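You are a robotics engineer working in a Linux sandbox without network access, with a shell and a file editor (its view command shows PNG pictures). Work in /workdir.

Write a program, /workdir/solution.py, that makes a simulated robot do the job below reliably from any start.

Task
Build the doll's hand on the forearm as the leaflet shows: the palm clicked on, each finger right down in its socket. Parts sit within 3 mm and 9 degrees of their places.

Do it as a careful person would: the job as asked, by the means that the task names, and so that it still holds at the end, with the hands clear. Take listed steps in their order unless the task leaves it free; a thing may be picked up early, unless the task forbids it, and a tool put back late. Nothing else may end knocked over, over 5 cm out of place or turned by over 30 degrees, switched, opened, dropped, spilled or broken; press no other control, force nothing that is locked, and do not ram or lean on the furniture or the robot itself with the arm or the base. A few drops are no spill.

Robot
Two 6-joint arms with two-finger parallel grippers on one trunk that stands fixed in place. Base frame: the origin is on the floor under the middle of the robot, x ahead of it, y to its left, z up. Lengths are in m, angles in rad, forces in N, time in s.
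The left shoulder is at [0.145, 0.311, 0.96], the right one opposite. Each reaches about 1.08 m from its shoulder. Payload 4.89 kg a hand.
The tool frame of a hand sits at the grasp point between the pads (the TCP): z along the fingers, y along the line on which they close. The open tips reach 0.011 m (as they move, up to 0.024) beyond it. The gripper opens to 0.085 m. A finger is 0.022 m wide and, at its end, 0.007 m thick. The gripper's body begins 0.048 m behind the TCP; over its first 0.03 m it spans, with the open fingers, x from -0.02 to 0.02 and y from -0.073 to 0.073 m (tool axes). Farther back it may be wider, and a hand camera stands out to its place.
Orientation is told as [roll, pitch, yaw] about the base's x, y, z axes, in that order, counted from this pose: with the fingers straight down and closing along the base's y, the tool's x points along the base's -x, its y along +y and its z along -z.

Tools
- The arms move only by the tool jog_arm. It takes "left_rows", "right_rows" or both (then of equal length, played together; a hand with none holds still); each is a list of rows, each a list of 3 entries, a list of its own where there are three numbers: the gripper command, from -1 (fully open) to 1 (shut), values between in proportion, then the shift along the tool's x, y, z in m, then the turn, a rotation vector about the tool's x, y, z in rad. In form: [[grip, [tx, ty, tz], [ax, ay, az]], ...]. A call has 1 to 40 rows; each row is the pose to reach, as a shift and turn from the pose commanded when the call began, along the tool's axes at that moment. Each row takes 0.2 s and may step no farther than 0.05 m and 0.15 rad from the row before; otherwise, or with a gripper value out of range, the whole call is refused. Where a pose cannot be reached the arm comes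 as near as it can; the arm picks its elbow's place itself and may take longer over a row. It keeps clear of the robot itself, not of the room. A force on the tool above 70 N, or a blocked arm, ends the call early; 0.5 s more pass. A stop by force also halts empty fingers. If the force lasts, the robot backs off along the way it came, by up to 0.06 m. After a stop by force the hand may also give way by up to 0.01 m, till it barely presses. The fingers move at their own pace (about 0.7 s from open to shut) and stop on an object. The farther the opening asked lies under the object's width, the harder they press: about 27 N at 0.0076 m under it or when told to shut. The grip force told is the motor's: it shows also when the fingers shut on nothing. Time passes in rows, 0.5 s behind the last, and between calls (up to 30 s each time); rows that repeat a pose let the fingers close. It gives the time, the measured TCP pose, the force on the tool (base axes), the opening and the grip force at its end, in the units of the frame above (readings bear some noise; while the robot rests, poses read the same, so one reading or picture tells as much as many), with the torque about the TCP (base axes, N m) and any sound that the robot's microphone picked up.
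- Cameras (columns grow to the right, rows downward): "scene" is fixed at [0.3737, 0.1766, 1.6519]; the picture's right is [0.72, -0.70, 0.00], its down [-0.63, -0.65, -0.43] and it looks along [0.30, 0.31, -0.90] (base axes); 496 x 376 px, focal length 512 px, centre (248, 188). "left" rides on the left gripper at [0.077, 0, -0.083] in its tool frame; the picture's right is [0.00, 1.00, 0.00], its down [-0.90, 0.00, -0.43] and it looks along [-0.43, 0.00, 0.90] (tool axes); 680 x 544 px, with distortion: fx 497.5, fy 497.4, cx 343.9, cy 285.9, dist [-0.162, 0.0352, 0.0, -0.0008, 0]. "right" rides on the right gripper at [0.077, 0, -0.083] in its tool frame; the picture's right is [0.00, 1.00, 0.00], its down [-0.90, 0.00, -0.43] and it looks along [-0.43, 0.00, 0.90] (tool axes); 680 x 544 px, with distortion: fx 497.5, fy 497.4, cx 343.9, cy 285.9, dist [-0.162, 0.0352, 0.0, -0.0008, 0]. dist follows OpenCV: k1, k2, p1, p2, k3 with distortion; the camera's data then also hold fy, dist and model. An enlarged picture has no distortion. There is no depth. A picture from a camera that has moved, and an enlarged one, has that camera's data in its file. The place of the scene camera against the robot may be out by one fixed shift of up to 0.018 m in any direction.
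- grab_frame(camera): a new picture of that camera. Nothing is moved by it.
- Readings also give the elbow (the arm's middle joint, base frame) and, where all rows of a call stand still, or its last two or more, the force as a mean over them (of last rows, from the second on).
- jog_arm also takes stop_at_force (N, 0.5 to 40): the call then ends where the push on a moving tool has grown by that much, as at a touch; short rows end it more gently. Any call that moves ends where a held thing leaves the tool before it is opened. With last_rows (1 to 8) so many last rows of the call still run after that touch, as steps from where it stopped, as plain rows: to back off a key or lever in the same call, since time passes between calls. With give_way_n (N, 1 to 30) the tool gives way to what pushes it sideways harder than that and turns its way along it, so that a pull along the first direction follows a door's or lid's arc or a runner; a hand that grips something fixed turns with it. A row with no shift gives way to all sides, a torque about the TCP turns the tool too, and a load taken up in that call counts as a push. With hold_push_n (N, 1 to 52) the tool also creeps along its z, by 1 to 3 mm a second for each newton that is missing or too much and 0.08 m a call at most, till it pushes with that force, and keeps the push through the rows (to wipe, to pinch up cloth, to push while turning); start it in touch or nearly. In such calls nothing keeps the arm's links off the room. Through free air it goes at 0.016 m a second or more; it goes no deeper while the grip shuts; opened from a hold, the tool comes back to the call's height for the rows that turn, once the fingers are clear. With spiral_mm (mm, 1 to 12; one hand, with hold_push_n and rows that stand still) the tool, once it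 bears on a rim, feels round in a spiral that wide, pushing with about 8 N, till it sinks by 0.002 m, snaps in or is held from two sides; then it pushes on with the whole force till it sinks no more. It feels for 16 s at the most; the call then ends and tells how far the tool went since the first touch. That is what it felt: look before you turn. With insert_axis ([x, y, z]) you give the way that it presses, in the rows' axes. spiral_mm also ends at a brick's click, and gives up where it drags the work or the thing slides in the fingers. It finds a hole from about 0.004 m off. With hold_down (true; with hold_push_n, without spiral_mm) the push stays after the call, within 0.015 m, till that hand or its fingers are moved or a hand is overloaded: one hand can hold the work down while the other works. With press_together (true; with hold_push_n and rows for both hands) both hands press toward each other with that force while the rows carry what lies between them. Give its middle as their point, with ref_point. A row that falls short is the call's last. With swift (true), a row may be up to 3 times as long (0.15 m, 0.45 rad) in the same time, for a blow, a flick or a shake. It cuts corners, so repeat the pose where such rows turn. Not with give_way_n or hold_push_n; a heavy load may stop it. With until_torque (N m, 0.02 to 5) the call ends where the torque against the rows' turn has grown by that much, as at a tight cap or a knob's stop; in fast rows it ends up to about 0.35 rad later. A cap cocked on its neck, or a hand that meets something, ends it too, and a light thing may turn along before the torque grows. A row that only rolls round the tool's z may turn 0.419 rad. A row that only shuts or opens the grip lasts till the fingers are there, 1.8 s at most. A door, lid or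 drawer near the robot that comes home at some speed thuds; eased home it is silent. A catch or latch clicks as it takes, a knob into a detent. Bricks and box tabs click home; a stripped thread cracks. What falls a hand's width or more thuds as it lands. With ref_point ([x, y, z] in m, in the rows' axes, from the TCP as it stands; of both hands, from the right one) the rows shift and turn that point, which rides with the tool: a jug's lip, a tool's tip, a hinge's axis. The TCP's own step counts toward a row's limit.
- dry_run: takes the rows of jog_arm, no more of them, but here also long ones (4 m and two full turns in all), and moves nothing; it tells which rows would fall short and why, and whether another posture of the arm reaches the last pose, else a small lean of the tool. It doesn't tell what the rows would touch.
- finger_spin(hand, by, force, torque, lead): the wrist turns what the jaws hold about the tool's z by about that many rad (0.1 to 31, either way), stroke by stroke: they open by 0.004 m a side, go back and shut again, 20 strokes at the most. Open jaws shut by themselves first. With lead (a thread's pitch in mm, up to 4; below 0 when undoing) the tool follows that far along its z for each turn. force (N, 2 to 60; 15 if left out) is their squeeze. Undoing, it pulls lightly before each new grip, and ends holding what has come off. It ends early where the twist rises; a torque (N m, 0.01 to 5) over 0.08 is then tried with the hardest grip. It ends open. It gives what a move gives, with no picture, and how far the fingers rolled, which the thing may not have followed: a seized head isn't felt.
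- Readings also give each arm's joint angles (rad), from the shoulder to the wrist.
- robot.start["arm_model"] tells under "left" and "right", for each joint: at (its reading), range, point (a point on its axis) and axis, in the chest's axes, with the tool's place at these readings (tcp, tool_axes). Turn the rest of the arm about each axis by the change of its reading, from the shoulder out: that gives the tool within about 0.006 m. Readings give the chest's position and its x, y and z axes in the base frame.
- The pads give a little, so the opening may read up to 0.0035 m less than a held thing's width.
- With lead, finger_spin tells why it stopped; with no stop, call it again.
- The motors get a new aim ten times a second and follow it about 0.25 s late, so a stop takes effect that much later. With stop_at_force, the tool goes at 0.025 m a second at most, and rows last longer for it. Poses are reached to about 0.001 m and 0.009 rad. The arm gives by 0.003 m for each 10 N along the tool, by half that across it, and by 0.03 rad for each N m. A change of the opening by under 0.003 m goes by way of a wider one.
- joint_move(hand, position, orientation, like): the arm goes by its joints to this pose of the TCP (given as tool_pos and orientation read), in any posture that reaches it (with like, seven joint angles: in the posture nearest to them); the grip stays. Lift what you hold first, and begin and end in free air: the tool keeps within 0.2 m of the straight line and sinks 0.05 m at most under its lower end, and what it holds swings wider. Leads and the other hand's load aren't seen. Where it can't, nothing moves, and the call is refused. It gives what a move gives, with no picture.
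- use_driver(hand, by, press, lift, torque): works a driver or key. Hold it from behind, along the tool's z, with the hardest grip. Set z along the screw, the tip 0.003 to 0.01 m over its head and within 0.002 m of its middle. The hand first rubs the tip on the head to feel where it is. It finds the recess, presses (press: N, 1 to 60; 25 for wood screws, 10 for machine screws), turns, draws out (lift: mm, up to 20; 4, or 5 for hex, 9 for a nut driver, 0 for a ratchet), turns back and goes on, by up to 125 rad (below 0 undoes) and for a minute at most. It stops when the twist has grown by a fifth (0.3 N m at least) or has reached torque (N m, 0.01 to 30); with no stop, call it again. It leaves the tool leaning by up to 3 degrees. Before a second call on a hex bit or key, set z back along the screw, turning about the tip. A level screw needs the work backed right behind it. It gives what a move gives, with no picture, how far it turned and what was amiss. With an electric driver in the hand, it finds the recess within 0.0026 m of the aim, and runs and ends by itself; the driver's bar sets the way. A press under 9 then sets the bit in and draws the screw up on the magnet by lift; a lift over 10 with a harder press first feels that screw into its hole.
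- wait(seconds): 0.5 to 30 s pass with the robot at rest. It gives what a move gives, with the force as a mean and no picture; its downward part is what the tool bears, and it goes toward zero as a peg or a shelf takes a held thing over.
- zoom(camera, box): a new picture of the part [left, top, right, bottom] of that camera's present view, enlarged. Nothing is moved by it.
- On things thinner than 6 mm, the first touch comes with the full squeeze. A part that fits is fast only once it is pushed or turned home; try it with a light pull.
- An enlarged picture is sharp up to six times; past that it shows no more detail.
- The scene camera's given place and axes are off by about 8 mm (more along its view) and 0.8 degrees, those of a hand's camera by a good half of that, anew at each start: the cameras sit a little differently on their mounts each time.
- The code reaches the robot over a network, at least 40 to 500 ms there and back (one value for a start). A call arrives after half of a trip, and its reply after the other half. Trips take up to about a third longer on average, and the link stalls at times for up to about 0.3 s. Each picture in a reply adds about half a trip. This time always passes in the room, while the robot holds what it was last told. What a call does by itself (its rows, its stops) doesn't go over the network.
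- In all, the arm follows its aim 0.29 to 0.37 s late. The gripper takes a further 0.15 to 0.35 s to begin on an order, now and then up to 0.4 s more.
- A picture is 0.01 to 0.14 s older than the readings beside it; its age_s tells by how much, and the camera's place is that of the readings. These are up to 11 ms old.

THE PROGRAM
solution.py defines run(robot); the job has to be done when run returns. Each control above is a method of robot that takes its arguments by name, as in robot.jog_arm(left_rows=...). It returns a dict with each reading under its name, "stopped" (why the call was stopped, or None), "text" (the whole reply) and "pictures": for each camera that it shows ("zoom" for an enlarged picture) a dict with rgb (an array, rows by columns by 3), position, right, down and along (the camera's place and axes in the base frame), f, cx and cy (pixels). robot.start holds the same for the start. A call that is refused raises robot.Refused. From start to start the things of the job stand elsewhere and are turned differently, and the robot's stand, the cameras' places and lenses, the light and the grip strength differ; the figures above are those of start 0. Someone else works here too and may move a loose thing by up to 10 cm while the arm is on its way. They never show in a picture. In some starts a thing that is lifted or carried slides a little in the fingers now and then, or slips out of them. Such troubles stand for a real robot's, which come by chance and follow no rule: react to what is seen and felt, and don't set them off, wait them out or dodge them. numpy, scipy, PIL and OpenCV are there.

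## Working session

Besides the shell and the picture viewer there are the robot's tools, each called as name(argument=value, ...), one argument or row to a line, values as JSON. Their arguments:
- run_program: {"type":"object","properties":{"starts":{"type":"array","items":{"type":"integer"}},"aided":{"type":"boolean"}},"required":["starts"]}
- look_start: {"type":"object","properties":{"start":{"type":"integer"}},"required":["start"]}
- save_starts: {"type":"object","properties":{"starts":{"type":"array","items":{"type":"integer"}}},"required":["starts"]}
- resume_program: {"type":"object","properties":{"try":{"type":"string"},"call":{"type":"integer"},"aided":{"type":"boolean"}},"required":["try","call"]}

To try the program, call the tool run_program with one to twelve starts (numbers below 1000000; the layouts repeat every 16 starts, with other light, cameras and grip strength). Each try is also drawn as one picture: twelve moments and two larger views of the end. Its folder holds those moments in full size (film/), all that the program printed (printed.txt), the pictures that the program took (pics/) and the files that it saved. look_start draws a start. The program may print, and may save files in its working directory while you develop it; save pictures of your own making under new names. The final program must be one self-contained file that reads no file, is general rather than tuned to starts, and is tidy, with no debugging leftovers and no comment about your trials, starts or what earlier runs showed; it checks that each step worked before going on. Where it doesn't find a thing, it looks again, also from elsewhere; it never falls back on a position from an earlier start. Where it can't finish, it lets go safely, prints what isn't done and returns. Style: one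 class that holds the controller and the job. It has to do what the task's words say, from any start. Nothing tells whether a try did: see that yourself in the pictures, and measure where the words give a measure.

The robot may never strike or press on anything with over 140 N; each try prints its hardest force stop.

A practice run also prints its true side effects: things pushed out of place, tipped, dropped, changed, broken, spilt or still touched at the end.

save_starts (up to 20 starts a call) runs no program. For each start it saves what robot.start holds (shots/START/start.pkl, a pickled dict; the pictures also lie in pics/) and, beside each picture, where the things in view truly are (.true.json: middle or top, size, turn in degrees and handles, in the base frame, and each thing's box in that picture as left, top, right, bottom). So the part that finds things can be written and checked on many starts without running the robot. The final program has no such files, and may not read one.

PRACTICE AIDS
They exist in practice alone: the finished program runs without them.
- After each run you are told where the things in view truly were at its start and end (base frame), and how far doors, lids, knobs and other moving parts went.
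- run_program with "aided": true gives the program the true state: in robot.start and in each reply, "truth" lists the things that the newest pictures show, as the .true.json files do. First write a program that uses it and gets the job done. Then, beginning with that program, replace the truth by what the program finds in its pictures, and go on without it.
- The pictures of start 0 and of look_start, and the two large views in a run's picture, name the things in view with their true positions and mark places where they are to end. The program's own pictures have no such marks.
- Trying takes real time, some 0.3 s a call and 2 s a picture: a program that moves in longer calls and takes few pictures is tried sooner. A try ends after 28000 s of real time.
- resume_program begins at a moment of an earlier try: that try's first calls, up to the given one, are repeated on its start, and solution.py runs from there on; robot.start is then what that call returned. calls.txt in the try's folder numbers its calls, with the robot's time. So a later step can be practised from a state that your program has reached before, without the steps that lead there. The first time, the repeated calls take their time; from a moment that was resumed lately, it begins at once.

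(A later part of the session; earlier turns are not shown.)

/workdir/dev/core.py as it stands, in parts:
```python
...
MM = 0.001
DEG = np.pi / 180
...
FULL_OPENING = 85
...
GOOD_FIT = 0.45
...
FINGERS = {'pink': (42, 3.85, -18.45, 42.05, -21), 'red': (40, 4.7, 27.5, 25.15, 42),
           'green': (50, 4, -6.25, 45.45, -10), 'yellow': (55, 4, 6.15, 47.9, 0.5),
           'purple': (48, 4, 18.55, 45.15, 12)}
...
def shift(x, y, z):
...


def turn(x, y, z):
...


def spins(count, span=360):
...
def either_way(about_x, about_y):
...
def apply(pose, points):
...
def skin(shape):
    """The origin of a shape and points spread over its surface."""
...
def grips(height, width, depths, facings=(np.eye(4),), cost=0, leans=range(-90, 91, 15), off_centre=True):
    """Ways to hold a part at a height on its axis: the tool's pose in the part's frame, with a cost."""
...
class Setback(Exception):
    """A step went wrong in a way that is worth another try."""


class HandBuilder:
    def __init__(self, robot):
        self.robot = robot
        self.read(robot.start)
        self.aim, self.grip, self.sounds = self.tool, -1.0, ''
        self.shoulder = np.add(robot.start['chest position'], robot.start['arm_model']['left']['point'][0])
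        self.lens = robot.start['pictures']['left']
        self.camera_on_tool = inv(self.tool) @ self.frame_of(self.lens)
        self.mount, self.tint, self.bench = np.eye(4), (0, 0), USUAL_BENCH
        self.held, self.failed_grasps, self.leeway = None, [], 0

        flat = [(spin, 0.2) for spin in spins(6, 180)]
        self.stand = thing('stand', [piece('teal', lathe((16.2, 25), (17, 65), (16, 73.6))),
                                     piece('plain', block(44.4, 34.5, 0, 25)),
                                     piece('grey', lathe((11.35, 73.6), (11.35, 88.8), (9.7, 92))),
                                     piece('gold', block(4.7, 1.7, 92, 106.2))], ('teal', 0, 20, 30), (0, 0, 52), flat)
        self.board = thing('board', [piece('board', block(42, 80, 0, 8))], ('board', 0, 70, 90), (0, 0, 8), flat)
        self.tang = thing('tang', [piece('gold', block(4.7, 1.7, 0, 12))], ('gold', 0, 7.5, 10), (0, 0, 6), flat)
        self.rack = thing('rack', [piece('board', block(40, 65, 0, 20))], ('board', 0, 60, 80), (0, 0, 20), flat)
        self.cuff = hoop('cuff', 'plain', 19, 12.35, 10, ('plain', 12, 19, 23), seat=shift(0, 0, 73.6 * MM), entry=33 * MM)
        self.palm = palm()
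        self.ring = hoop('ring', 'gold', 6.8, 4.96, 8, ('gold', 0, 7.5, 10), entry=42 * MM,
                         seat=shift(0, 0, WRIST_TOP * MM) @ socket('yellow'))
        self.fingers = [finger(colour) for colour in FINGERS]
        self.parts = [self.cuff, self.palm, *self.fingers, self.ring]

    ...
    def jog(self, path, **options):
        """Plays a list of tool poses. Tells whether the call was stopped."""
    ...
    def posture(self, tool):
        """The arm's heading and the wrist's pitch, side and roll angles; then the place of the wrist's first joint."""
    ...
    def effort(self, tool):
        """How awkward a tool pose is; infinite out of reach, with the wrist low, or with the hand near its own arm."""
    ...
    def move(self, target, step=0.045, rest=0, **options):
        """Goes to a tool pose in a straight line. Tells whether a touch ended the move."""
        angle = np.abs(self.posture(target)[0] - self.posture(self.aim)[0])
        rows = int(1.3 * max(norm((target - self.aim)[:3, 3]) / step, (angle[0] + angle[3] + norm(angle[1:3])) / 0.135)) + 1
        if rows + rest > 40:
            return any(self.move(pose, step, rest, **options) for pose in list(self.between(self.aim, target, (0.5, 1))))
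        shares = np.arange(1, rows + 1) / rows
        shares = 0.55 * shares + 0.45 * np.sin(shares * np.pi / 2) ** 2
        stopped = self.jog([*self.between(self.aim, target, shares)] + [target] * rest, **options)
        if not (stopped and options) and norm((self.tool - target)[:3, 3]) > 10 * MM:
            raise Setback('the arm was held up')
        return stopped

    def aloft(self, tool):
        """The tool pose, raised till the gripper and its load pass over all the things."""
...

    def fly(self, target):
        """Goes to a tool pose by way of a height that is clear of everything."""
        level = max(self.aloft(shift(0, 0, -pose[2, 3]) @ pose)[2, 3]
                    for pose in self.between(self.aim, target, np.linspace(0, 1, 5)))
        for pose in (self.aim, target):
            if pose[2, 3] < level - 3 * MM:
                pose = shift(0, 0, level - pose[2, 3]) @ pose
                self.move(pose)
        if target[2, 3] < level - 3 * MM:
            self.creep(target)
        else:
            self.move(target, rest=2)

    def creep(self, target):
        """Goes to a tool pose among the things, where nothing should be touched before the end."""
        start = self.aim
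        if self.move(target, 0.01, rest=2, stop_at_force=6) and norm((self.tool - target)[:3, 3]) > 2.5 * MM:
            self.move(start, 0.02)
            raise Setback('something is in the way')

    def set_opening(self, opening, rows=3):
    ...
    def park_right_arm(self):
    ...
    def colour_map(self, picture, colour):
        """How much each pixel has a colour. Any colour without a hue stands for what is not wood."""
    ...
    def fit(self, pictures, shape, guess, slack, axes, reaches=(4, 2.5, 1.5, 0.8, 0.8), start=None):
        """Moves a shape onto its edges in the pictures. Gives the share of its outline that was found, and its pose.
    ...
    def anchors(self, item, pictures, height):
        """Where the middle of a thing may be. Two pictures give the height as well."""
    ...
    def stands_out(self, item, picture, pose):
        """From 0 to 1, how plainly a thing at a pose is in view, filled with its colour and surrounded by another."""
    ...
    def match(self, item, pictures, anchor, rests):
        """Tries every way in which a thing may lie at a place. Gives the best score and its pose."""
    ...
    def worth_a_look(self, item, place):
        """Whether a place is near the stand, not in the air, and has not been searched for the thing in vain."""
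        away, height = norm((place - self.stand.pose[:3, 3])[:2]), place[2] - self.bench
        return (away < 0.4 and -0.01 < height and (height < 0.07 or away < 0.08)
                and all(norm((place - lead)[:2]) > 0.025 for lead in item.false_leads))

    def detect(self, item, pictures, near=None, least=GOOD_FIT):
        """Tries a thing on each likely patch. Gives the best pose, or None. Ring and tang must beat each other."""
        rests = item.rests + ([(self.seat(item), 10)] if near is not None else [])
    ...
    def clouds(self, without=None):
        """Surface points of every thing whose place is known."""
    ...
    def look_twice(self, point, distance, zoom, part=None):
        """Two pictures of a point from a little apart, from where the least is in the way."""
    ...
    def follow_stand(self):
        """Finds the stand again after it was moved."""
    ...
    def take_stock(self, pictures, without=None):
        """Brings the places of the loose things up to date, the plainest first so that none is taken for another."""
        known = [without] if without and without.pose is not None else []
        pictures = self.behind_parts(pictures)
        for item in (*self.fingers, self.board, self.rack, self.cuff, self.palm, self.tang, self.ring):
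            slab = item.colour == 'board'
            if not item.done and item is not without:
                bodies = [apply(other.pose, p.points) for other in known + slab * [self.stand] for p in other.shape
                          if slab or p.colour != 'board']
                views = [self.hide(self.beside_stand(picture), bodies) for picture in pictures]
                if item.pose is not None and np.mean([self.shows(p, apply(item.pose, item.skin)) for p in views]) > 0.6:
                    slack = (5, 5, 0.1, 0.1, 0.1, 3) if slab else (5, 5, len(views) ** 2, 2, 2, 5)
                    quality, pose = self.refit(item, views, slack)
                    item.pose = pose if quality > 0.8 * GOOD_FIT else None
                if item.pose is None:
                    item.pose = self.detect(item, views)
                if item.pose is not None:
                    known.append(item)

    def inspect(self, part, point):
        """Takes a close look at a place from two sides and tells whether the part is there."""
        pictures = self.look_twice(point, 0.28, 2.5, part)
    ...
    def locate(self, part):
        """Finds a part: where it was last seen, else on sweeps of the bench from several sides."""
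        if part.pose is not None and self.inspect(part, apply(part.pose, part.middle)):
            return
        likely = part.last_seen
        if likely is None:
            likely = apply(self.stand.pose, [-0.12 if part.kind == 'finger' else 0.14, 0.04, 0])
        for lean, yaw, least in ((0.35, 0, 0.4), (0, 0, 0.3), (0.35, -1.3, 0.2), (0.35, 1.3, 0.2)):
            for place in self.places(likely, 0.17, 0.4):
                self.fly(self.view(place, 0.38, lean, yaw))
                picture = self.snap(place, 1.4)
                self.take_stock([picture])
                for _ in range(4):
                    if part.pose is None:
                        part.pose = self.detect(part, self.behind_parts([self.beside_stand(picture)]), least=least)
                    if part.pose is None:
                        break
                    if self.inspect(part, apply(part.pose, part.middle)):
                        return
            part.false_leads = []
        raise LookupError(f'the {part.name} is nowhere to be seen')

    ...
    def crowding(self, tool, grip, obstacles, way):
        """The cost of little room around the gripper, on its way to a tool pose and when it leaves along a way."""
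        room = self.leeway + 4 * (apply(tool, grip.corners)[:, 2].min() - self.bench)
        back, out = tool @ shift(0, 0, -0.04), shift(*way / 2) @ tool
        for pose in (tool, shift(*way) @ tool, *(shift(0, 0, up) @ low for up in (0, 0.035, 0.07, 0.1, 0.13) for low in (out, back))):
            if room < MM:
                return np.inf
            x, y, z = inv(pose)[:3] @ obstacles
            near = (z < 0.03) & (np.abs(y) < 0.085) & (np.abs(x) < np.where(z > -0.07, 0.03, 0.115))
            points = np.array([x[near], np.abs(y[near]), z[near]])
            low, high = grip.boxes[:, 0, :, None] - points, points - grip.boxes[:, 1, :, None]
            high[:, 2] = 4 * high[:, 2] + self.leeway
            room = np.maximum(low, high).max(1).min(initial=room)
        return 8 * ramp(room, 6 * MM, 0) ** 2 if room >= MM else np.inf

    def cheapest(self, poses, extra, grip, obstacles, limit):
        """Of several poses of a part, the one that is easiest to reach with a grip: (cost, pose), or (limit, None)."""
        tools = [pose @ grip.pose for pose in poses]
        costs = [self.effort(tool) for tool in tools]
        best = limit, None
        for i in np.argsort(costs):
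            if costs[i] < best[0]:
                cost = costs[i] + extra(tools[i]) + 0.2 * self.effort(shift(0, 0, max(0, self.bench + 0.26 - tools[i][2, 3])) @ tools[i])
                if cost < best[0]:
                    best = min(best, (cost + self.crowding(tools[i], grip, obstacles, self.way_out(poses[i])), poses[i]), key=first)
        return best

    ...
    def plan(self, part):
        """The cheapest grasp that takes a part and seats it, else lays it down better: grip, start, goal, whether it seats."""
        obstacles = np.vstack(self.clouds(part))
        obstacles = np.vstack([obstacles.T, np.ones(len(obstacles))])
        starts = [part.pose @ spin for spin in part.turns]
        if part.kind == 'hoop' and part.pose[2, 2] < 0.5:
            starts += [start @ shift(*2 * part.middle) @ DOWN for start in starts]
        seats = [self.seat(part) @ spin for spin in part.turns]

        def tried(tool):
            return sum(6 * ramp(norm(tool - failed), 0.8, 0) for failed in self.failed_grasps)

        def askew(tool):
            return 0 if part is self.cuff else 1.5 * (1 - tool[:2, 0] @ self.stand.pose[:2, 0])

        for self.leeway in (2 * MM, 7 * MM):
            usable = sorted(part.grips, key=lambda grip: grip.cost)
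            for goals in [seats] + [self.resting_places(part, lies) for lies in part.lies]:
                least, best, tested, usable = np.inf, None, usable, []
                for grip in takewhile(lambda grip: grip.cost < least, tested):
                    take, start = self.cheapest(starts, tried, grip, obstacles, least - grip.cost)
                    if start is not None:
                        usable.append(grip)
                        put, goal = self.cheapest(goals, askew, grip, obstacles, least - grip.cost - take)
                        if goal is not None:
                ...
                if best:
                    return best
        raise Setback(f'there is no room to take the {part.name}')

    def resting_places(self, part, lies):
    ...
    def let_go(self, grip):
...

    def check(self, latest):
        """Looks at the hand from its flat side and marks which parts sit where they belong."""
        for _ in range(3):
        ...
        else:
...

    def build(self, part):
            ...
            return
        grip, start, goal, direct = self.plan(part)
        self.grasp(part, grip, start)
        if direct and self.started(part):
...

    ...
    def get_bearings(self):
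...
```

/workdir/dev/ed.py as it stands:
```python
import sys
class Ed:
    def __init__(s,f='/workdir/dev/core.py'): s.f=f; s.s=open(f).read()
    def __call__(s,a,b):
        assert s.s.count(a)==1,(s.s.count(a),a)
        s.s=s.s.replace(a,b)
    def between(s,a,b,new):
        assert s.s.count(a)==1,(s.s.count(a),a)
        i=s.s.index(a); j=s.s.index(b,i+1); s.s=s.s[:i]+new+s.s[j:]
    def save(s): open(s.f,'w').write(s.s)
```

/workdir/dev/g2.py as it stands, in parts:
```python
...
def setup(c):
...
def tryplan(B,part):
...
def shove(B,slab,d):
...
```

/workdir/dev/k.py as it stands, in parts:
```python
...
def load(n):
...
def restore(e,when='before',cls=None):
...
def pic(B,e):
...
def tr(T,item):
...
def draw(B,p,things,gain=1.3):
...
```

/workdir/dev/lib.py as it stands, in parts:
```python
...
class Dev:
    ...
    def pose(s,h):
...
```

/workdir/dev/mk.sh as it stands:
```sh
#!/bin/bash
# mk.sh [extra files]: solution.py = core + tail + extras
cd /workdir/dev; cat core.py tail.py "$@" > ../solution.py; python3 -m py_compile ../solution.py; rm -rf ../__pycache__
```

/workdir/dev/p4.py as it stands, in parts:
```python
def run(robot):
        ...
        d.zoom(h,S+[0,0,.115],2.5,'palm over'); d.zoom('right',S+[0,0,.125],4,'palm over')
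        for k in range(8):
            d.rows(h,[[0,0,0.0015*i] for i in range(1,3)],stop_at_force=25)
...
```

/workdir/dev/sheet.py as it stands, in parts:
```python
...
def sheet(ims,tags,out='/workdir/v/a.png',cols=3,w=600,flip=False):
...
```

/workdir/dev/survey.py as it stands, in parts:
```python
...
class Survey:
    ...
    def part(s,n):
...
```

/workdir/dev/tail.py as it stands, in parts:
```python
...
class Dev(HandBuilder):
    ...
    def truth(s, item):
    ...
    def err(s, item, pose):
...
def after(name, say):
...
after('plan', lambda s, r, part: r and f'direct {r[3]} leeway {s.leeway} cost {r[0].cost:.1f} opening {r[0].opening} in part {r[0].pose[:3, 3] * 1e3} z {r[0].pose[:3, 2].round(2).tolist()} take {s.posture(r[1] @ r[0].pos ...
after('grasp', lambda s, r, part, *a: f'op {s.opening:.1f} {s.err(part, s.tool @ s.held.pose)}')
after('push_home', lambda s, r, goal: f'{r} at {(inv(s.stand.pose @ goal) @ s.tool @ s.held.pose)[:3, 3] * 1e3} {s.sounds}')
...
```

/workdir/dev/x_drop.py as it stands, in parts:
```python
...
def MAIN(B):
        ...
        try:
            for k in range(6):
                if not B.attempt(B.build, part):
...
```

run_program(
  starts=[34],
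  aided=true,
)

```text
start 34: the program ran to its end; ended at 35 s after 12 calls; force stops 0; side effects: none; picture: runs/023_start34/film.png
truly, at the start (base frame, m): forearm stand middle [0.662, 0.373, 0.783], turned -99.0 degrees; lace cuff middle [0.637, 0.256, 0.743], turned -104.0 degrees; purple-tipped finger middle [0.646, 0.525, 0.761], turned -103.0 degrees; pink-tipped finger middle [0.636, 0.478, 0.758], turned -103.0 degrees; red-tipped thumb middle [0.685, 0.491, 0.757], turned -103.0 degrees; yellow-tipped finger middle [0.734, 0.505, 0.764], turned -103.0 degrees; green-tipped finger middle [0.723, 0.458, 0.762], turned -103.0 degrees; gold ring middle [0.56, 0.255, 0.742], turned 32.0 degrees; doll palm middle [0.7, 0.207, 0.762], turned -165.0 degrees; finger rack middle [0.685, 0.491, 0.74], turned -103.0 degrees; small parts board middle [0.641, 0.255, 0.74], turned -104.0 degrees
truly, at the end (base frame, m): forearm stand middle [0.662, 0.373, 0.783], turned -99.0 degrees; lace cuff middle [0.637, 0.256, 0.743], turned -104.0 degrees; purple-tipped finger middle [0.646, 0.525, 0.761], turned -103.0 degrees; pink-tipped finger middle [0.636, 0.478, 0.758], turned -103.0 degrees; red-tipped thumb middle [0.685, 0.491, 0.757], turned -103.0 degrees; yellow-tipped finger middle [0.734, 0.505, 0.764], turned -103.0 degrees; green-tipped finger middle [0.723, 0.458, 0.762], turned -103.0 degrees; gold ring middle [0.56, 0.255, 0.742], turned 32.0 degrees; doll palm middle [0.7, 0.207, 0.762], turned -165.0 degrees; finger rack middle [0.685, 0.491, 0.74], turned -103.0 degrees
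(array([ 0.1, -1.8,  0.6, -3.1]), (np.float64(0.3587610650060787), np.float64(0.06436813491258925)))
(array([ 0.1, -1.8,  0.6, -1.5]), (np.float64(0.3587610650060787), np.float64(0.06436813491258925)))
calls 9 pictures 0 t 34 cpu 2
```

```bash
cd /workdir/dev; python3 d2.py
```

```text
side 14.7
side 60.6
back 60.6
```

View /workdir/v/a.png

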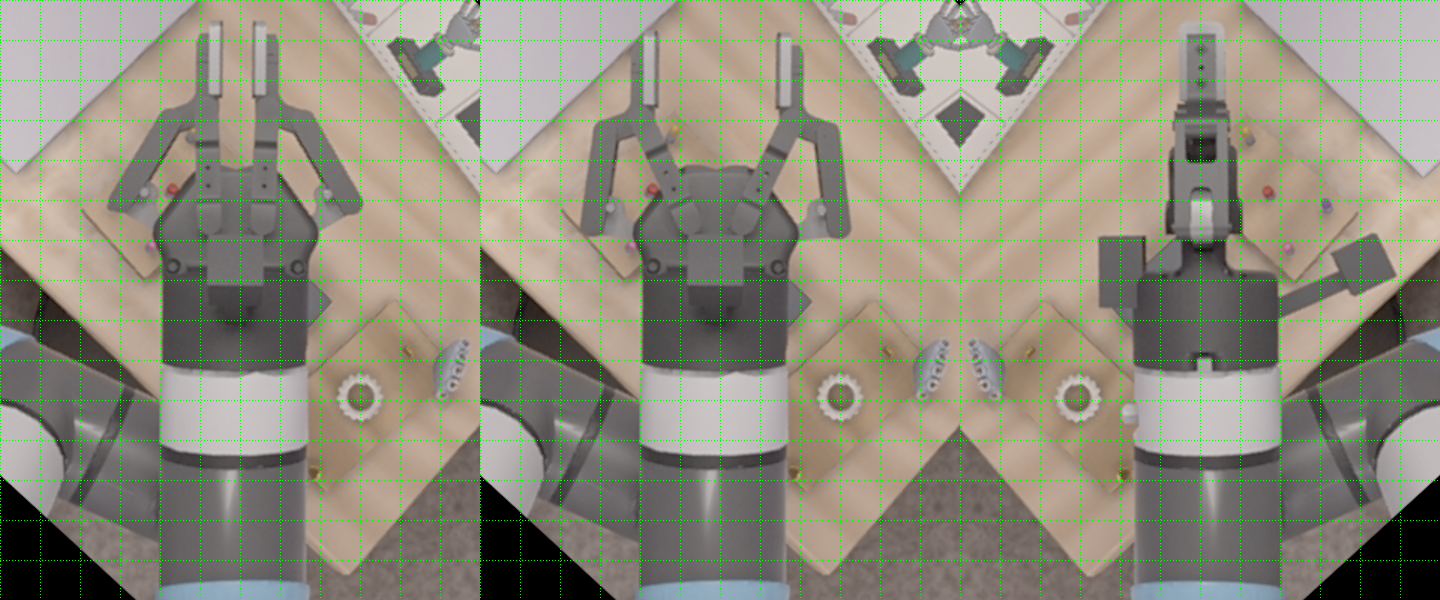

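```bash
cd /workdir/dev; python3 - <<'E'
from ed import Ed
e=Ed()
e.between("    return MM * np.array([((-11, near, tip - 38)","\n\ndef both_sides",'''    return MM * np.array([((-11, near, tip - 38), (11, far + 6.5, tip)), ((-7.5, near + 6, -30), (7.5, far + 13.5, tip - 6)),
                          ((-15, near, -38), (15, far + 33, tip - 40)), ((-20, -1, -100), (20, 64 + far / 5, -36)),
                          ((-38, -1, -260), (38, 25, -95)), ((-25, -1, -260), (25, 39, -95)),
                          ((30, -1, -125), (99, 15, -80)), ((-54, -1, -122), (-30, 15, -81))])
''')
e("ways += grips(length / 2, length, (3,), either_way(90, 0), cost=6, leans=[0])","ways += grips(length / 2, length, (3, 1.7), either_way(90, 0), cost=6, leans=[0])")
e.save()
E
cat > g3.py <<'E'
from g2 import *
def layouts():
    out=[]
    for d in sorted(glob.glob('/workdir/runs/018_start*')+glob.glob('/workdir/runs/017_start[012]')+glob.glob('/workdir/runs/019_start35')):
        start,states=pickle.load(open(d+'/states.pkl','rb'))
        for S in states.values():
            I=S['items']
            if I['palm'][1] and not S['held'] and all(I[k][0] is not None for k in I if 'finger' in k or k in('rack','board')): out.append((d[-9:],0,'pink finger',S,start,None)); break
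    return out
def takeable(B,part):
    ob=np.vstack(B.clouds(part)); ob=ob[norm((ob-part.pose[:3,3])[:,:2],axis=1)<0.25]; ob=np.vstack([ob.T,np.ones(len(ob))])
    starts=[part.pose@s for s in part.turns]; B.leeway=4*MM
    for g in sorted(part.grips,key=lambda g:g.cost):
        if g.opening-g.width<6 and B.cheapest(starts,lambda t:0,g,ob,1e9)[1] is not None: return 'E' if g.width>20 else 'R'
    return '-'
def gap_to_base(stand,pts):
    q=np.abs(apply(inv(stand),pts)[:,:2])-[0.0444,0.0345]; return norm(np.maximum(q,0),axis=1).min()
def slide(B,part,r):
    low=np.vstack([apply(i.pose,i.skin) for i in (B.rack,B.board,part)]); pts=apply(part.pose,part.skin)
    c=[shift(*(B.stand.pose@s)[:3,0]*r)@B.stand.pose for s in spins(24)]
    c=[p for p in c if gap_to_base(p,low)>min(1*MM,gap_to_base(B.stand.pose,low))]
    return max(c,key=lambda p:gap_to_base(p,pts)+0.5*gap_to_base(p,[pts.mean(0)]),default=B.stand.pose)
if __name__=='__main__':
  rng=np.random.default_rng(int(sys.argv[1])); Ls=layouts(); tally=[]
  for k in range(45):
    c=Ls[k%len(Ls)]; B,_=setup(c); j=rng.integers(5); part=B.fingers[j]
    for f in B.fingers[:j]: f.done=True
    edge=(inv(B.stand.pose)@B.rack.pose)[0,3]+0.04; ob=np.vstack([apply(i.pose,i.skin) for i in (B.rack,B.stand)])
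    for _ in range(3000):
        L=FINGERS[part.colour][0]*MM
        part.pose=B.stand.pose@shift(rng.uniform(edge-0.01,-0.035),rng.uniform(-0.06,0.06),0.0043)@turn(0,0,rng.uniform(0,6.28))@turn(0,np.pi/2,0)@shift(0,0,-L/2)
        ax=apply(part.pose,[(0,0,z) for z in np.linspace(0.003,L-0.003,8)])
        if gap_to_base(B.stand.pose,ax)>0.0042 and (np.abs(apply(inv(B.rack.pose),ax)[:,:2])-[0.04,0.065]).max(1).min()>0.0042: break
    home=B.stand.pose; r=[takeable(B,part)]
    if r[0]=='-':
        for d in (0.042,0.09):
            B.stand.pose=slide(B,part,d); r.append(takeable(B,part)); B.stand.pose=home
        p=part.pose; shove(B,B.rack,0.035); part.pose=p; r.append(takeable(B,part))
        B.stand.pose=slide(B,part,0.042); r.append(takeable(B,part))
    tally.append(''.join(r))
  print(len(Ls),tally)
E
(python3 g3.py 1 & python3 g3.py 2; wait)
```

```text
Traceback (most recent call last):
  File "/workdir/dev/g3.py", line 31, in <module>
    part.pose=B.stand.pose@shift(rng.uniform(edge-0.01,-0.035),rng.uniform(-0.06,0.06),0.0043)@turn(0,0,rng.uniform(0,6.28))@turn(0,np.pi/2,0)@shift(0,0,-L/2)
                                 ~~~~~~~~~~~^^^^^^^^^^^^^^^^^^
  File "numpy/random/_generator.pyx", line 1098, in numpy.random._generator.Generator.uniform
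  File "numpy/random/_common.pyx", line 635, in numpy.random._common.cont
  File "numpy/random/_common.pyx", line 433, in numpy.random._common.check_constraint
ValueError: high - low < 0
Traceback (most recent call last):
  File "/workdir/dev/g3.py", line 31, in <module>
    part.pose=B.stand.pose@shift(rng.uniform(edge-0.01,-0.035),rng.uniform(-0.06,0.06),0.0043)@turn(0,0,rng.uniform(0,6.28))@turn(0,np.pi/2,0)@shift(0,0,-L/2)
                                 ~~~~~~~~~~~^^^^^^^^^^^^^^^^^^
  File "numpy/random/_generator.pyx", line 1098, in numpy.random._generator.Generator.uniform
  File "numpy/random/_common.pyx", line 635, in numpy.random._common.cont
  File "numpy/random/_common.pyx", line 433, in numpy.random._common.check_constraint
ValueError: high - low < 0
```

```bash
cd /workdir/dev; python3 - <<'E'
from g3 import *
for c in layouts():
    I=c[3]['items']; st=inv(I['stand'][0]); print(c[0],[((st@I[k][0])[:2,3]*1e3).round() for k in('rack','board')],end=' | ')
E
sed -i "s/and all(I\[k\]\[0\] is not None for k in I if 'finger' in k or k in('rack','board')):/and all(I[k][0] is not None for k in I if 'finger' in k or k in('rack','board')) and (inv(I['stand'][0])@I['rack'][0])[0,3]<0:/" g3.py; echo; (python3 g3.py 1 & python3 g3.py 2; wait)
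```

```text
17_start0 [array([-95., -41.]), array([136.,  15.])] | 17_start1 [array([-115.,  -45.]), array([86., 48.])] | 17_start2 [array([-120.,    5.]), array([120.,  -5.])] | 8_start10 [array([-109.,   61.]), array([107., -64.])] | 8_start11 [array([-127.,  -21.]), array([96., 69.])] | 8_start12 [array([-127.,    3.]), array([125.,  22.])] | 8_start13 [array([-125.,    4.]), array([120.,  34.])] | 8_start14 [array([-115.,    0.]), array([121.,  30.])] | 8_start15 [array([-91., -59.]), array([116.,  68.])] | 18_start4 [array([-97., -40.]), array([111.,  57.])] | 18_start5 [array([-111.,  -22.]), array([121.,  10.])] | 18_start6 [array([109., -49.]), array([-103.,   64.])] | 18_start7 [array([-156.,   29.]), array([92., 24.])] | 18_start8 [array([-136.,  -43.]), array([83., 58.])] | 18_start9 [array([-113.,   34.]), array([137.,   8.])] | 9_start35 [array([-104.,    0.]), array([136.,   3.])] | 
15 ['R', '-EEER', 'E', 'R', '-EERE', 'R', 'R', '-EE-R', '-ER-E', 'R', 'R', 'R', 'E', '-EERR', 'R', 'R', 'R', 'E', 'R', 'R', 'R', 'E', 'R', '-EE-E', 'E', 'R', 'R', 'E', 'R', '-RRER', 'R', 'R', 'R', 'E', 'R', 'R', 'E', '---ER', '-RR-R', '-RR-R', '-RRER', 'R', 'R', 'R', '-EEER']
15 ['R', 'E', '-RRRR', 'E', '-ER-E', 'E', 'E', '-EE-R', '-RE-R', 'R', '-RRER', 'R', 'R', 'R', '-EEER', 'R', 'E', 'E', 'R', 'E', 'R', 'E', 'R', 'R', 'E', '-RRER', 'R', 'R', '-RRER', '-RRRR', 'R', '-RRRR', 'R', 'R', '-RRRR', '-RRRR', 'E', 'R', '-RR-R', '---ER', 'E', 'R', 'R', 'E', '-RRER']
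```

```bash
cd /workdir/dev; python3 - <<'E'
from ed import Ed
e=Ed()
e("""        self.held, self.failed_grasps, self.leeway = None, [], 0
""","""        self.held, self.failed_grasps, self.leeway, self.knocks, self.slid = None, [], 0, 0, np.zeros(3)
""")
e("""('teal', 0, 20, 30), (0, 0, 52), flat)
""","""('teal', 0, 20, 30), (0, 0, 52), flat,
                           grips=grips(45, 33, (8,), spins(12), leans=(-75, -60, -45, 45, 60, 75), off_centre=False))
""")
e("""        if not (stopped and options) and norm((self.tool - target)[:3, 3]) > 10 * MM:
            raise Setback('the arm was held up')
""","""        if not (stopped and options) and norm((self.tool - target)[:3, 3]) > 10 * MM:
            self.knocks += stopped
            raise (Setback if self.knocks < 2 else GiveUp)('the arm was held up')
""")
e('''    """A step went wrong in a way that is worth another try."""
''','''    """A step went wrong in a way that is worth another try."""


class GiveUp(Exception):
    """The job cannot be finished."""
''')
e.s=e.s.replace('LookupError','GiveUp')
e.between("    def fly(self, target):","    def creep(",'''    def overhead(self, tool, level):
        """The tool pose raised to a level, and drawn toward the robot as far as the arm's reach asks."""
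        tool = shift(0, 0, max(0, level - tool[2, 3])) @ tool
        (heading, *_), (out, up) = self.posture(tool)
        return shift(*apply(turn(0, 0, heading), [min(0, np.sqrt(0.79 ** 2 - up ** 2) - out), 0, 0])) @ tool

    def fly(self, target):
        """Goes to a tool pose by way of a height that is clear of everything."""
        level = max(self.aloft(shift(0, 0, -pose[2, 3]) @ pose)[2, 3]
                    for pose in self.between(self.aim, target, np.linspace(0, 1, 5)))
        for pose in (self.aim, target):
            if pose[2, 3] < level - 3 * MM:
                self.move(self.overhead(pose, level))
        if target[2, 3] < level - 3 * MM:
            self.creep(target)
        else:
            self.move(target, rest=2)

''')
e("0.2 * self.effort(shift(0, 0, max(0, self.bench + 0.26 - tools[i][2, 3])) @ tools[i])","0.2 * self.effort(self.overhead(tools[i], self.bench + 0.26))")
e('''        """Whether a place is near the stand, not in the air, and has not been searched for the thing in vain."""
''','''        """Whether a place is near the stand, not in the air, and has not been searched for the thing in vain.

        Of the two wooden slabs, the rack is the one that fingers were seen standing in.
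        """
        if item.colour == 'board':
            return (self.rack.last_seen is not None and norm(place - self.rack.last_seen) < 0.1) == (item is self.rack)
''')
e("""                    item.pose = pose if quality > 0.8 * GOOD_FIT else None
""","""                    item.pose = pose if quality > 0.8 * GOOD_FIT and self.worth_a_look(item, apply(pose, item.middle)) else None
""")
e("""                if item.pose is not None:
                    known.append(item)
""","""                if item.pose is not None:
                    known.append(item)
            if item in self.fingers and item.pose is not None and item.pose[2, 2] > 0.99 and item.pose[2, 3] < self.bench + 0.02:
                self.rack.last_seen = item.pose[:3, 3]
""")
e("""        raise Setback(f'there is no room to take the {part.name}')
""","""        return None
""")
e("""        grip, start, goal, direct = self.plan(part)
""","""        plan = self.plan(part)
        if plan is None:
            return self.make_room(part)
        grip, start, goal, direct = plan
""")
e("""    def check(self, latest):""",'''    def make_room(self, part):
        """Takes the stand by its sleeve and slides it away from a part, staying within 4 cm of where it was put."""
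        def distance(points, way):
            outside = np.abs(apply(inv(self.stand.pose), points - way)[:, :2]) - self.stand.skin.max(0)[:2]
            return norm(np.maximum(outside, 0), axis=1).min()

        body = apply(part.pose, part.skin)
        loose = np.vstack([apply(item.pose, item.skin) for item in (self.board, self.tang, self.rack, *self.parts)
                           if item.pose is not None and not item.done])
        ways = [0.04 * spin[:3, 0] - self.slid for spin in spins(24)]
        ways = [way for way in ways if norm(way) > 0.015 and distance(loose, way) > min(MM, distance(loose, 0))]
        if not ways or not 0 <= distance(body, 0) < 0.07 or body[:, 2].min() > self.bench + 0.015:
            raise Setback(f'there is no room to take the {part.name}')
        way = max(ways, key=lambda way: 2 * distance(body, way) + distance(body.mean(0)[None], way))
        stand, *others = self.clouds()
        obstacles = np.vstack([apply(self.stand.pose, self.stand.skin * [0.85, 0.85, 1]), *others, loose - way / 2, loose - way])
        tools = [(self.stand.pose @ grip.pose, grip) for grip in self.stand.grips]
        cost, tool, grip = min(((grip.cost + self.effort(tool) + self.effort(shift(*way) @ tool)
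                                 + self.crowding(tool, grip, obstacles, -0.08 * tool[:3, 2]), tool, grip)
                                for tool, grip in tools), key=first)
        if cost == np.inf:
            raise Setback(f'there is no room to take the {part.name}')
        self.set_opening(grip.opening, 1)
        self.fly(tool @ shift(0, 0, -0.04))
        self.creep(tool)
        self.set_opening(0, 4)
        if abs(self.opening - grip.width) < 4:
            self.move(shift(*way + [0, 0, MM]) @ tool, 0.004, rest=2, stop_at_force=25)
            way = (self.tool - tool)[:3, 3] * [1, 1, 0]
            self.stand.pose, self.slid = shift(*way) @ self.stand.pose, self.slid + way
        self.let_go(grip)
        self.follow_stand()

    def check(self, latest):''')
e("""            x, y, z = inv(pose)[:3] @ obstacles
""","""            x, y, z = pose[:3, :3].T @ obstacles.T - (pose[:3, 3] @ pose[:3, :3])[:, None]
""")
e("""        obstacles = np.vstack([obstacles.T, np.ones(len(obstacles))])
""","")
e.save()
e=Ed('tail.py')
e("after('grasp',","after('make_room', lambda s, r, *a: f'slid {s.slid * 1e3}')\nafter('grasp',")
e.save()
e=Ed('x_drop.py'); e('LookupError','GiveUp'); e('range(6)','range(8)'); e.save()
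E
grep -n "in self.fingers\|not in shown\|not in (self" core.py | head; python3 g2.py
```

```text
661:        bodies = [apply(self.seat(part), part.skin) for part in self.parts if part.done and part not in shown]
818:            if item in self.fingers and item.pose is not None and item.pose[2, 2] > 0.99 and item.pose[2, 3] < self.bench + 0.02:
1102:            if part is latest or part.done and part not in (self.cuff, self.palm):
('018_start10', 60, 'ring') NONE 1s | 
('018_start6', 11, 'cuff') direct True w 38 gap 5.0 lw 0.002 take [-12.   1.   8. -90.] 1s | 
('018_start7', 56, 'ring') direct True w 13.6 gap 5.000000000000001 lw 0.002 take [  7.  -8.  -3. -17.] 0s | 
('018_start8', 61, 'yellow finger') direct False w 8 gap 2.5 lw 0.002 take [18. -0.  7.  8.] 2s | 
('019_start32', 57, 'red finger') NONE 5s | NONE 5s
('019_start33', 44, 'pink finger') NONE 5s | NONE 6s
('019_start33', 65, 'red finger') NONE 5s | NONE 5s
('019_start33', 114, 'purple finger') NONE 7s | NONE 6s
('019_start35', 41, 'pink finger') NONE 4s | NONE 4s
('019_start35', 62, 'red finger') NONE 5s | direct False w 9.4 gap 4.999999999999999 lw 0.002 take [ 10.  12.  14. -49.] 3s
('019_start35', 83, 'green finger') NONE 6s | NONE 5s
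('019_start41', 53, 'pink finger') NONE 5s | NONE 5s
('019_start41', 74, 'red finger') NONE 4s | direct True w 9.4 gap 4.999999999999999 lw 0.002 take [16. 30. -5.  9.] 2s
('019_start41', 103, 'green finger') NONE 7s | direct False w 8 gap 2.5 lw 0.002 take [ 23.  22. -20. -68.] 3s
('019_start41', 118, 'yellow finger') NONE 4s | direct True w 8 gap 5.0 lw 0.007 take [ 13.  -0.  -0. -26.] 4s
('019_start43', 29, 'palm') direct False w 54 gap 5.0 lw 0.002 take [-17.   1.   3. -34.] 0s | 
```

```bash
cd /workdir/dev; python3 - <<'E'
from ed import Ed
e=Ed()
e("ways += grips(length / 2, length, (3, 1.7), either_way(90, 0), cost=6, leans=[0])","ways += grips(length / 2, length, (3, 1.7), [turn(0, 0, 90 * DEG) @ end for end in either_way(90, 0)], cost=6, leans=[0])")
e.save()
e=Ed('g2.py')
e("p=part.pose; shove(B,B.rack,0.035); part.pose=p; b=tryplan(B,part)","b=room(B,part)+tryplan(B,part)")
e("if __name__","""def room(B,part):
    def fly(t): B.tool=B.aim=t; B.said=str((B.posture(t)[0]/DEG).round())
    def move(t,*a,**k): B.tool=t
    B.fly=B.creep=fly; B.move=move; B.set_opening=B.let_go=B.follow_stand=lambda *a:None; B.opening=33
    try: B.make_room(part)
    except Setback as e: return 'CANNOT '
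    return f'slid {(B.slid@B.stand.pose[:3,:2]*1e3).round()} by {B.said} '
if __name__""")
e.save()
E
python3 g2.py
```

```text
('018_start10', 60, 'ring') NONE 1s | 
('018_start6', 11, 'cuff') direct True w 38 gap 5.0 lw 0.002 take [-12.   1.   8. -90.] 1s | 
('018_start7', 56, 'ring') direct True w 13.6 gap 5.000000000000001 lw 0.002 take [  7.  -8.  -3. -17.] 1s | 
('018_start8', 61, 'yellow finger') direct False w 55 gap 5.0 lw 0.002 take [18. -0.  7. 98.] 2s | 
('019_start32', 57, 'red finger') NONE 5s | slid [40. -5.] by [ 21. -36. -29. -34.] NONE 5s
('019_start33', 44, 'pink finger') NONE 5s | slid [ 12. -38.] by [ 21. -30. -35. -45.] direct True w 7.7 gap 5.0 lw 0.002 take [ -2.  20.  23. -46.] 1s
('019_start33', 65, 'red finger') NONE 5s | slid [ 12. -38.] by [ 21. -30. -35. -44.] direct False w 9.4 gap 2.5 lw 0.002 take [ 24.  -0. -30.  91.] 3s
('019_start33', 114, 'purple finger') NONE 6s | slid [ 13. -38.] by [ 21. -30. -35. -45.] direct False w 8 gap 2.5 lw 0.002 take [ 21.  19. -28. -66.] 3s
('019_start35', 41, 'pink finger') NONE 5s | slid [40. -4.] by [ 25. -39. -24. -26.] direct False w 42 gap 5.0 lw 0.002 take [  17.    0.   -0. -120.] 2s
('019_start35', 62, 'red finger') NONE 5s | slid [ 33. -23.] by [ 25. -39. -24. -26.] NONE 5s
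('019_start35', 83, 'green finger') NONE 4s | slid [40. -4.] by [ 25. -39. -24. -26.] NONE 4s
('019_start41', 53, 'pink finger') NONE 5s | slid [40. -4.] by [ 18. -41. -19. -20.] direct False w 7.7 gap 2.4999999999999996 lw 0.007 take [ 22. -50. -17. -52.] 5s
('019_start41', 74, 'red finger') NONE 3s | slid [40. -4.] by [ 19. -41. -20. -21.] direct False w 9.4 gap 2.5 lw 0.007 take [   8.    5.   14. -160.] 3s
('019_start41', 103, 'green finger') NONE 6s | slid [40. -3.] by [ 19. -41. -20. -21.] direct False w 8 gap 2.5 lw 0.002 take [ 20. -14. -17. -49.] 4s
('019_start41', 118, 'yellow finger') NONE 4s | slid [ 38. -13.] by [ 19. -41. -20. -22.] NONE 4s
('019_start43', 29, 'palm') direct False w 54 gap 5.0 lw 0.002 take [-17.   1.   3. -34.] 0s | 
```

```bash
cd /workdir/dev; cat > x_drag.py <<'E'


def MAIN(B):
    B.park_right_arm()
    B.get_bearings()
    B.locate(B.fingers[1])
    for slab, push in ((B.rack, 5), (B.rack, 12), (B.board, 8)):
        if slab is B.board:
            B.locate(B.cuff)
        print(slab.name, B.err(slab, slab.pose), B.truth(slab)['size'], B.truth(slab)['centre'])
        way = B.stand.pose[:3, 0] * (-0.02 if slab is B.rack else 0.02)
        gs = grips(slab.middle[2] / MM, 0, (1e-3,), [shift(x * MM, y * MM, 0) @ s for x in (-25, 0, 25) for y in (-50, -25, 0, 25, 50) for s in spins(4)], leans=[0], off_centre=False)
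        ob = np.vstack(B.clouds(slab))
        B.leeway = 2 * MM
        cost, tool, grip = min(((B.effort(slab.pose @ g.pose) + B.crowding(slab.pose @ g.pose, g, ob, np.array([0, 0, 0.04])) + 20 * norm(g.pose[:2, 3]), slab.pose @ g.pose, g) for g in gs), key=first)
        print(cost, grip.pose[:3, 3] * 1e3)
        B.set_opening(0, 1)
        B.fly(tool @ shift(0, 0, -0.04))
        B.creep(tool @ shift(0, 0, -0.003))
        B.jog([B.aim] * 10 + [shift(*way * k / 15) @ B.aim for k in range(1, 16)] + [shift(*way) @ B.aim] * 3, hold_push_n=push)
        print((B.tool - tool)[:3, 3] * 1e3)
        B.let_go(grip)
        B.look_twice(slab.pose[:3, 3], 0.28, 2)
        print(B.truth(slab)['centre'], B.truth(slab)['yaw'])
        for it in (slab, *B.fingers):
            it.pose = None
        B.locate(B.fingers[1])
E
./mk.sh x_drag.py
```

```text
(no output)
```

run_program(
  starts=[6],
  aided=true,
)

```text
start 6: the program ran to its end; ended at 135 s after 64 calls; force stops 0; side effects: none; picture: runs/024_start6/film.png
truly, at the start (base frame, m): forearm stand middle [0.656, 0.37, 0.783], turned -78.0 degrees; lace cuff middle [0.604, 0.211, 0.741], turned 114.0 degrees; purple-tipped finger middle [0.647, 0.523, 0.761], turned -107.0 degrees; pink-tipped finger middle [0.633, 0.477, 0.758], turned -107.0 degrees; red-tipped thumb middle [0.683, 0.486, 0.757], turned -107.0 degrees; yellow-tipped finger middle [0.733, 0.496, 0.764], turned -107.0 degrees; green-tipped finger middle [0.719, 0.45, 0.762], turned -107.0 degrees; gold ring middle [0.659, 0.193, 0.734], turned 120.0 degrees; doll palm middle [0.698, 0.24, 0.762], turned -99.0 degrees; small parts board middle [0.643, 0.252, 0.74], turned -99.0 degrees; finger rack middle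 [0.683, 0.486, 0.74], turned -107.0 degrees
truly, at the end (base frame, m): forearm stand middle [0.656, 0.37, 0.783], turned -78.0 degrees; lace cuff middle [0.604, 0.211, 0.741], turned 114.0 degrees; purple-tipped finger middle [0.65, 0.538, 0.761], turned -119.0 degrees; pink-tipped finger middle [0.631, 0.494, 0.758], turned -90.0 degrees; red-tipped thumb middle [0.682, 0.498, 0.757], turned -114.0 degrees; yellow-tipped finger middle [0.733, 0.502, 0.764], turned -114.0 degrees; green-tipped finger middle [0.714, 0.458, 0.762], turned -113.0 degrees; gold ring middle [0.659, 0.193, 0.734], turned 120.0 degrees; doll palm middle [0.698, 0.24, 0.762], turned -99.0 degrees; hand leaflet middle [0.945, 0.372, 0.863], turned -115.0 degrees; small parts board middle [0.643, 0.252, 0.74], turned -99.0 degrees; finger rack middle [0.682, 0.498, 0.74], turned -114.0 degrees
rack [-0.1  0.7  0.9] tilt 0 yaw 72 (true 0 -107 age 0) [0.08, 0.13, 0.02] [0.683, 0.486, 0.74]
0.6060400000826445 [ 0. 25. 44.]
[-3.7 18.9 -1.2]
[0.682, 0.493, 0.74] -111.0
rack [0.2 0.1 0.9] tilt 0 yaw 69 (true 0 -111 age 0) [0.08, 0.13, 0.02] [0.682, 0.493, 0.74]
0.6296413625000296 [ 0. 25. 44.]
[-3.2 16.5 -1.4]
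[0.682, 0.498, 0.74] -114.0
board None [0.084, 0.16, 0.02] [0.643, 0.252, 0.74]
rst)
                                      ~~~~~~~~~~^~~~~~~~
ValueError: matmul: Input operand 0 does not have enough dimensions (has 0, gufunc core with signature (n?,k),(k,m?)->(n?,m?) requires 1)

calls 64 pictures 24 t 135 cpu 21
```

```bash
cd /workdir/dev; python3 - <<'E'
from ed import Ed
e=Ed()
e("self.held, self.failed_grasps, self.leeway, self.knocks, self.slid = None, [], 0, 0, np.zeros(3)","self.held, self.failed_grasps, self.leeway, self.knocks = None, [], 0, 0")
e("grips=grips(45, 33, (8,), spins(12), leans=(-75, -60, -45, 45, 60, 75), off_centre=False))","grips=grips(45, 33, (8,), spins(12), leans=(-75, -60, 60, 75), off_centre=False), slid=0)")
e("""('board', 0, 60, 80), (0, 0, 20), flat)
""","""('board', 0, 60, 80), (0, 0, 20), flat, slid=0,
                          grips=grips(15, 80, (3,), [shift(0, y * MM, 0) @ side for y in range(-60, 61, 15) for side in spins(4)[1::2]],
                                      leans=range(-45, 46, 15), off_centre=False))
""")
e("""    for facing, lean, (aside, depth), gap in product(facings, leans, holds, (5, 2.5)):
""","""    for facing, lean, (aside, depth), gap in product(facings, leans, holds, [gap for gap in (5, 2.5) if width + 2 * gap <= FULL_OPENING]):
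""")
e.between("    def make_room(self, part):","    def check(self, latest):",'''    @staticmethod
    def gap(item, points):
        """How far the nearest of some points is from the footprint of the stand or the rack."""
        outside = np.abs(apply(inv(item.pose), points)[:, :2]) - item.skin.max(0)[:2]
        return norm(np.maximum(outside, 0), axis=1).min()

    def slide(self, item, part):
        """Slides the stand or the rack away from a part, to 4 cm from its place. Tells whether that could be done."""
        known = [other for other in (self.stand, self.board, self.tang, self.rack, *self.parts) if other.pose is not None and not other.done]
        riders = [other for other in known if self.gap(item, [apply(other.pose, other.middle)]) == 0]
        fixed = np.vstack([apply(other.pose, other.skin) for other in known if other not in riders])
        body = apply(part.pose, part.skin)

        def room(way):
            return 2 * self.gap(item, body - way) + self.gap(item, [body.mean(0) - way])

        ways = [0.04 * spin[:3, 0] - item.slid for spin in spins(24)]
        ways = [way for way in ways if self.gap(item, fixed - way) > min(MM, self.gap(item, fixed)) and room(way) > room(0) + 0.025]
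        if not ways or part in riders:
            return False
        way = max(ways, key=room)
        obstacles = np.vstack([apply(item.pose, item.skin * [0.87, 0.87, 1]), *self.clouds(item), fixed - way / 2, fixed - way])
        tools = [(item.pose @ grip.pose, grip) for grip in item.grips]
        cost, tool, grip = min(((grip.cost + self.effort(tool) + self.effort(shift(*way) @ tool)
                                 + self.crowding(tool, grip, obstacles, -0.08 * tool[:3, 2]), tool, grip)
                                for tool, grip in tools), key=first)
        if cost == np.inf:
            return False
        self.set_opening(grip.opening, 1)
        self.fly(tool @ shift(0, 0, -0.04))
        self.creep(tool @ shift(0, 0, -0.015))
        self.creep(tool)
        self.set_opening(0, 4)
        if abs(self.opening - grip.width) < 4:
            self.move(shift(*way + [0, 0, MM]) @ tool, 0.004, rest=2, stop_at_force=25)
            way = (self.tool - tool)[:3, 3] * [1, 1, 0]
            item.slid = item.slid + way
            for rider in riders:
                rider.pose = shift(*way) @ rider.pose
        self.let_go(grip)
        self.follow_stand()
        return True

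    def make_room(self, part):
        """Moves what is closest to a part that cannot be taken where it lies."""
        body = apply(part.pose, part.skin)
        near = [(self.gap(item, body) / wanted, item) for item, wanted in ((self.stand, 0.06), (self.rack, 0.025)) if item.pose is not None]
        if not any(self.slide(item, part) for share, item in sorted(near, key=first) if share < 1):
            raise Setback(f'there is no room to take the {part.name}')

''')
e.save()
e=Ed('tail.py'); e("f'slid {s.slid * 1e3}'","f'slid {s.stand.slid * 1e3} {s.rack.slid * 1e3}'"); e.save()
e=Ed('g2.py')
e("b=room(B,part)+tryplan(B,part)","b=room(B,part)+tryplan(B,part)\n        if 'NONE' in b: b+=' | '+room(B,part)+tryplan(B,part)")
e("B.set_opening=B.let_go=B.follow_stand=lambda *a:None; B.opening=33","B.let_go=B.follow_stand=lambda *a:None; B.set_opening=lambda o,n: o and setattr(B,'opening',80 if o>80 else 33)")
e("(B.slid@B.stand.pose[:3,:2]*1e3).round()","[((i.slid+np.zeros(3))@B.stand.pose[:3,:2]*1e3).round().tolist() for i in (B.stand,B.rack)]")
e("    B,part=setup(c); a=","    if '019' not in c[0]: continue\n    B,part=setup(c); a=")
e.save()
E
python3 g2.py; grep -n "board\|rack" ../runs/024_start6/dbg.txt | cut -c1-150 | tail -22
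```

```text
('019_start32', 57, 'red finger') NONE 5s | slid [[40.0, -5.0], [0.0, 0.0]] by [ 10. -60.  -2.  -1.] NONE 4s | slid [[40.0, -5.0], [-40.0, -5.0]] by [ 16.   0.   0. -25.] direct True w 9.4 gap 4.999999999999999 lw 0.002 take [  5.  24.  18. -35.] 2s
('019_start33', 44, 'pink finger') NONE 4s | slid [[12.0, -38.0], [0.0, 0.0]] by [ 11. -59. -12.  -7.] direct True w 7.7 gap 5.0 lw 0.002 take [ -2.  20.  23. -46.] 1s
('019_start33', 65, 'red finger') NONE 4s | slid [[12.0, -38.0], [0.0, 0.0]] by [ 11. -59. -12.  -7.] direct False w 9.4 gap 2.5 lw 0.002 take [ 24.  -0. -30.  91.] 2s
('019_start33', 114, 'purple finger') NONE 6s | slid [[13.0, -38.0], [0.0, 0.0]] by [ 11. -59. -12.  -7.] direct False w 8 gap 2.5 lw 0.002 take [ 21.  19. -28. -66.] 3s
('019_start35', 41, 'pink finger') NONE 4s | slid [[40.0, -4.0], [0.0, 0.0]] by [ 10. -60.   9.   5.] direct False w 42 gap 5.0 lw 0.002 take [  17.    0.   -0. -120.] 2s
('019_start35', 62, 'red finger') NONE 4s | slid [[0.0, 0.0], [-40.0, 4.0]] by [ 20.   0.   0. -30.] direct False w 40 gap 5.0 lw 0.002 take [  15.    2.    3. -145.] 2s
('019_start35', 83, 'green finger') NONE 4s | slid [[0.0, 0.0], [-40.0, 4.0]] by [ 20.   0.   0. -30.] direct False w 50 gap 5.0 lw 0.002 take [ 29.  20. -23.  47.] 2s
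('019_start41', 53, 'pink finger') NONE 5s | slid [[40.0, -4.0], [0.0, 0.0]] by [  4. -59.  15.   9.] direct False w 7.7 gap 2.4999999999999996 lw 0.007 take [ 22. -50. -17. -52.] 5s
('019_start41', 74, 'red finger') NONE 3s | slid [[40.0, -4.0], [0.0, 0.0]] by [  4. -59.  14.   8.] direct False w 9.4 gap 2.5 lw 0.007 take [   8.    5.   14. -160.] 4s
('019_start41', 103, 'green finger') NONE 6s | slid [[40.0, -3.0], [0.0, 0.0]] by [  4. -59.  14.   8.] direct False w 8 gap 2.5 lw 0.002 take [ 20. -14. -17. -49.] 4s
('019_start41', 118, 'yellow finger') NONE 4s | slid [[0.0, 0.0], [-39.0, -7.0]] by [ 17.   0.   0. -20.] direct True w 8 gap 5.0 lw 0.007 take [ 13.  -0.  -0. -26.] 4s
('019_start43', 29, 'palm') direct False w 54 gap 5.0 lw 0.002 take [-17.   1.   3. -34.] 0s | 
21:  track_stand [0.1s] True q 0.69 [-0.6  0.4  1.5] tilt 0 yaw -78 (true 0 -78 age 0)
26:        rack: [0.3 0.6 0.9] tilt 0 yaw 72 (true 0 -107 age 0)
38:        rack: [-0.1  0.7  0.9] tilt 0 yaw 72 (true 0 -107 age 0)
62:        rack: [ 0.3 -0.2  0.9] tilt 0 yaw 69 (true 0 -111 age 0)
75:        rack: [0.2 0.1 0.9] tilt 0 yaw 69 (true 0 -111 age 0)
100:        rack: [-0.5 -0.4  0.9] tilt 0 yaw 66 (true 0 -114 age 0)
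113:        rack: [-0.5 -0.   0.9] tilt 0 yaw 66 (true 0 -114 age 0)
127:        rack: [-0.5 -0.   0.9] tilt 0 yaw 66 (true 0 -114 age 0)
```

```bash
cd /workdir/dev; python3 - <<'E'
from k import *
L=load('024_start6'); print([(i,e['tag'].split('/')[-1]) for i,e in enumerate(L)][-5:])
ims=[]
for e in L[-3:]:
    B=restore(e); p=pic(B,e); B.rack.last_seen=B.rack.pose[:3,3]
    t=tr(e['T'],B.board); print(t['centre'],t['yaw'])
    A=B.anchors(B.board,[p],B.bench+0.008); print(A,[B.match(B.board,[p],a,B.board.rests)[0] for a in A])
    pose=shift(*t['centre'][:2],B.bench)@turn(0,0,t['yaw']*DEG)
    print(B.fit([p],B.board.shape,pose,(5,5,.1,.1,.1,3),pose)[0],B.stands_out(B.board,p,pose))
    ims+=[draw(B,p,[(B.board.shape,pose)]),np.dstack([(B.colour_map(p,'board')*255).astype(np.uint8)]*3)]
sheet(ims[::2]+ims[1::2],['']*6,cols=3,w=480,flip=True)
E
```

```text
[(19, 'locate'), (20, 'look_twice'), (21, 'look_twice'), (22, 'look_twice'), (23, 'look_twice')]
[0.643, 0.252, 0.74] -99.0
[array([0.69, 0.49, 0.74]), array([0.75, 0.44, 0.74])] [np.float64(0.3974754686480376), np.float64(0.022761764971896487)]
0.0 0.0
[0.643, 0.252, 0.74] -99.0
[array([0.8 , 0.36, 0.74])] [np.float64(0.25270602512879753)]
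0.0 0.0
[0.643, 0.252, 0.74] -99.0
[array([0.79, 0.37, 0.74])] [np.float64(0.03171065217372716)]
0.0 0.0
```

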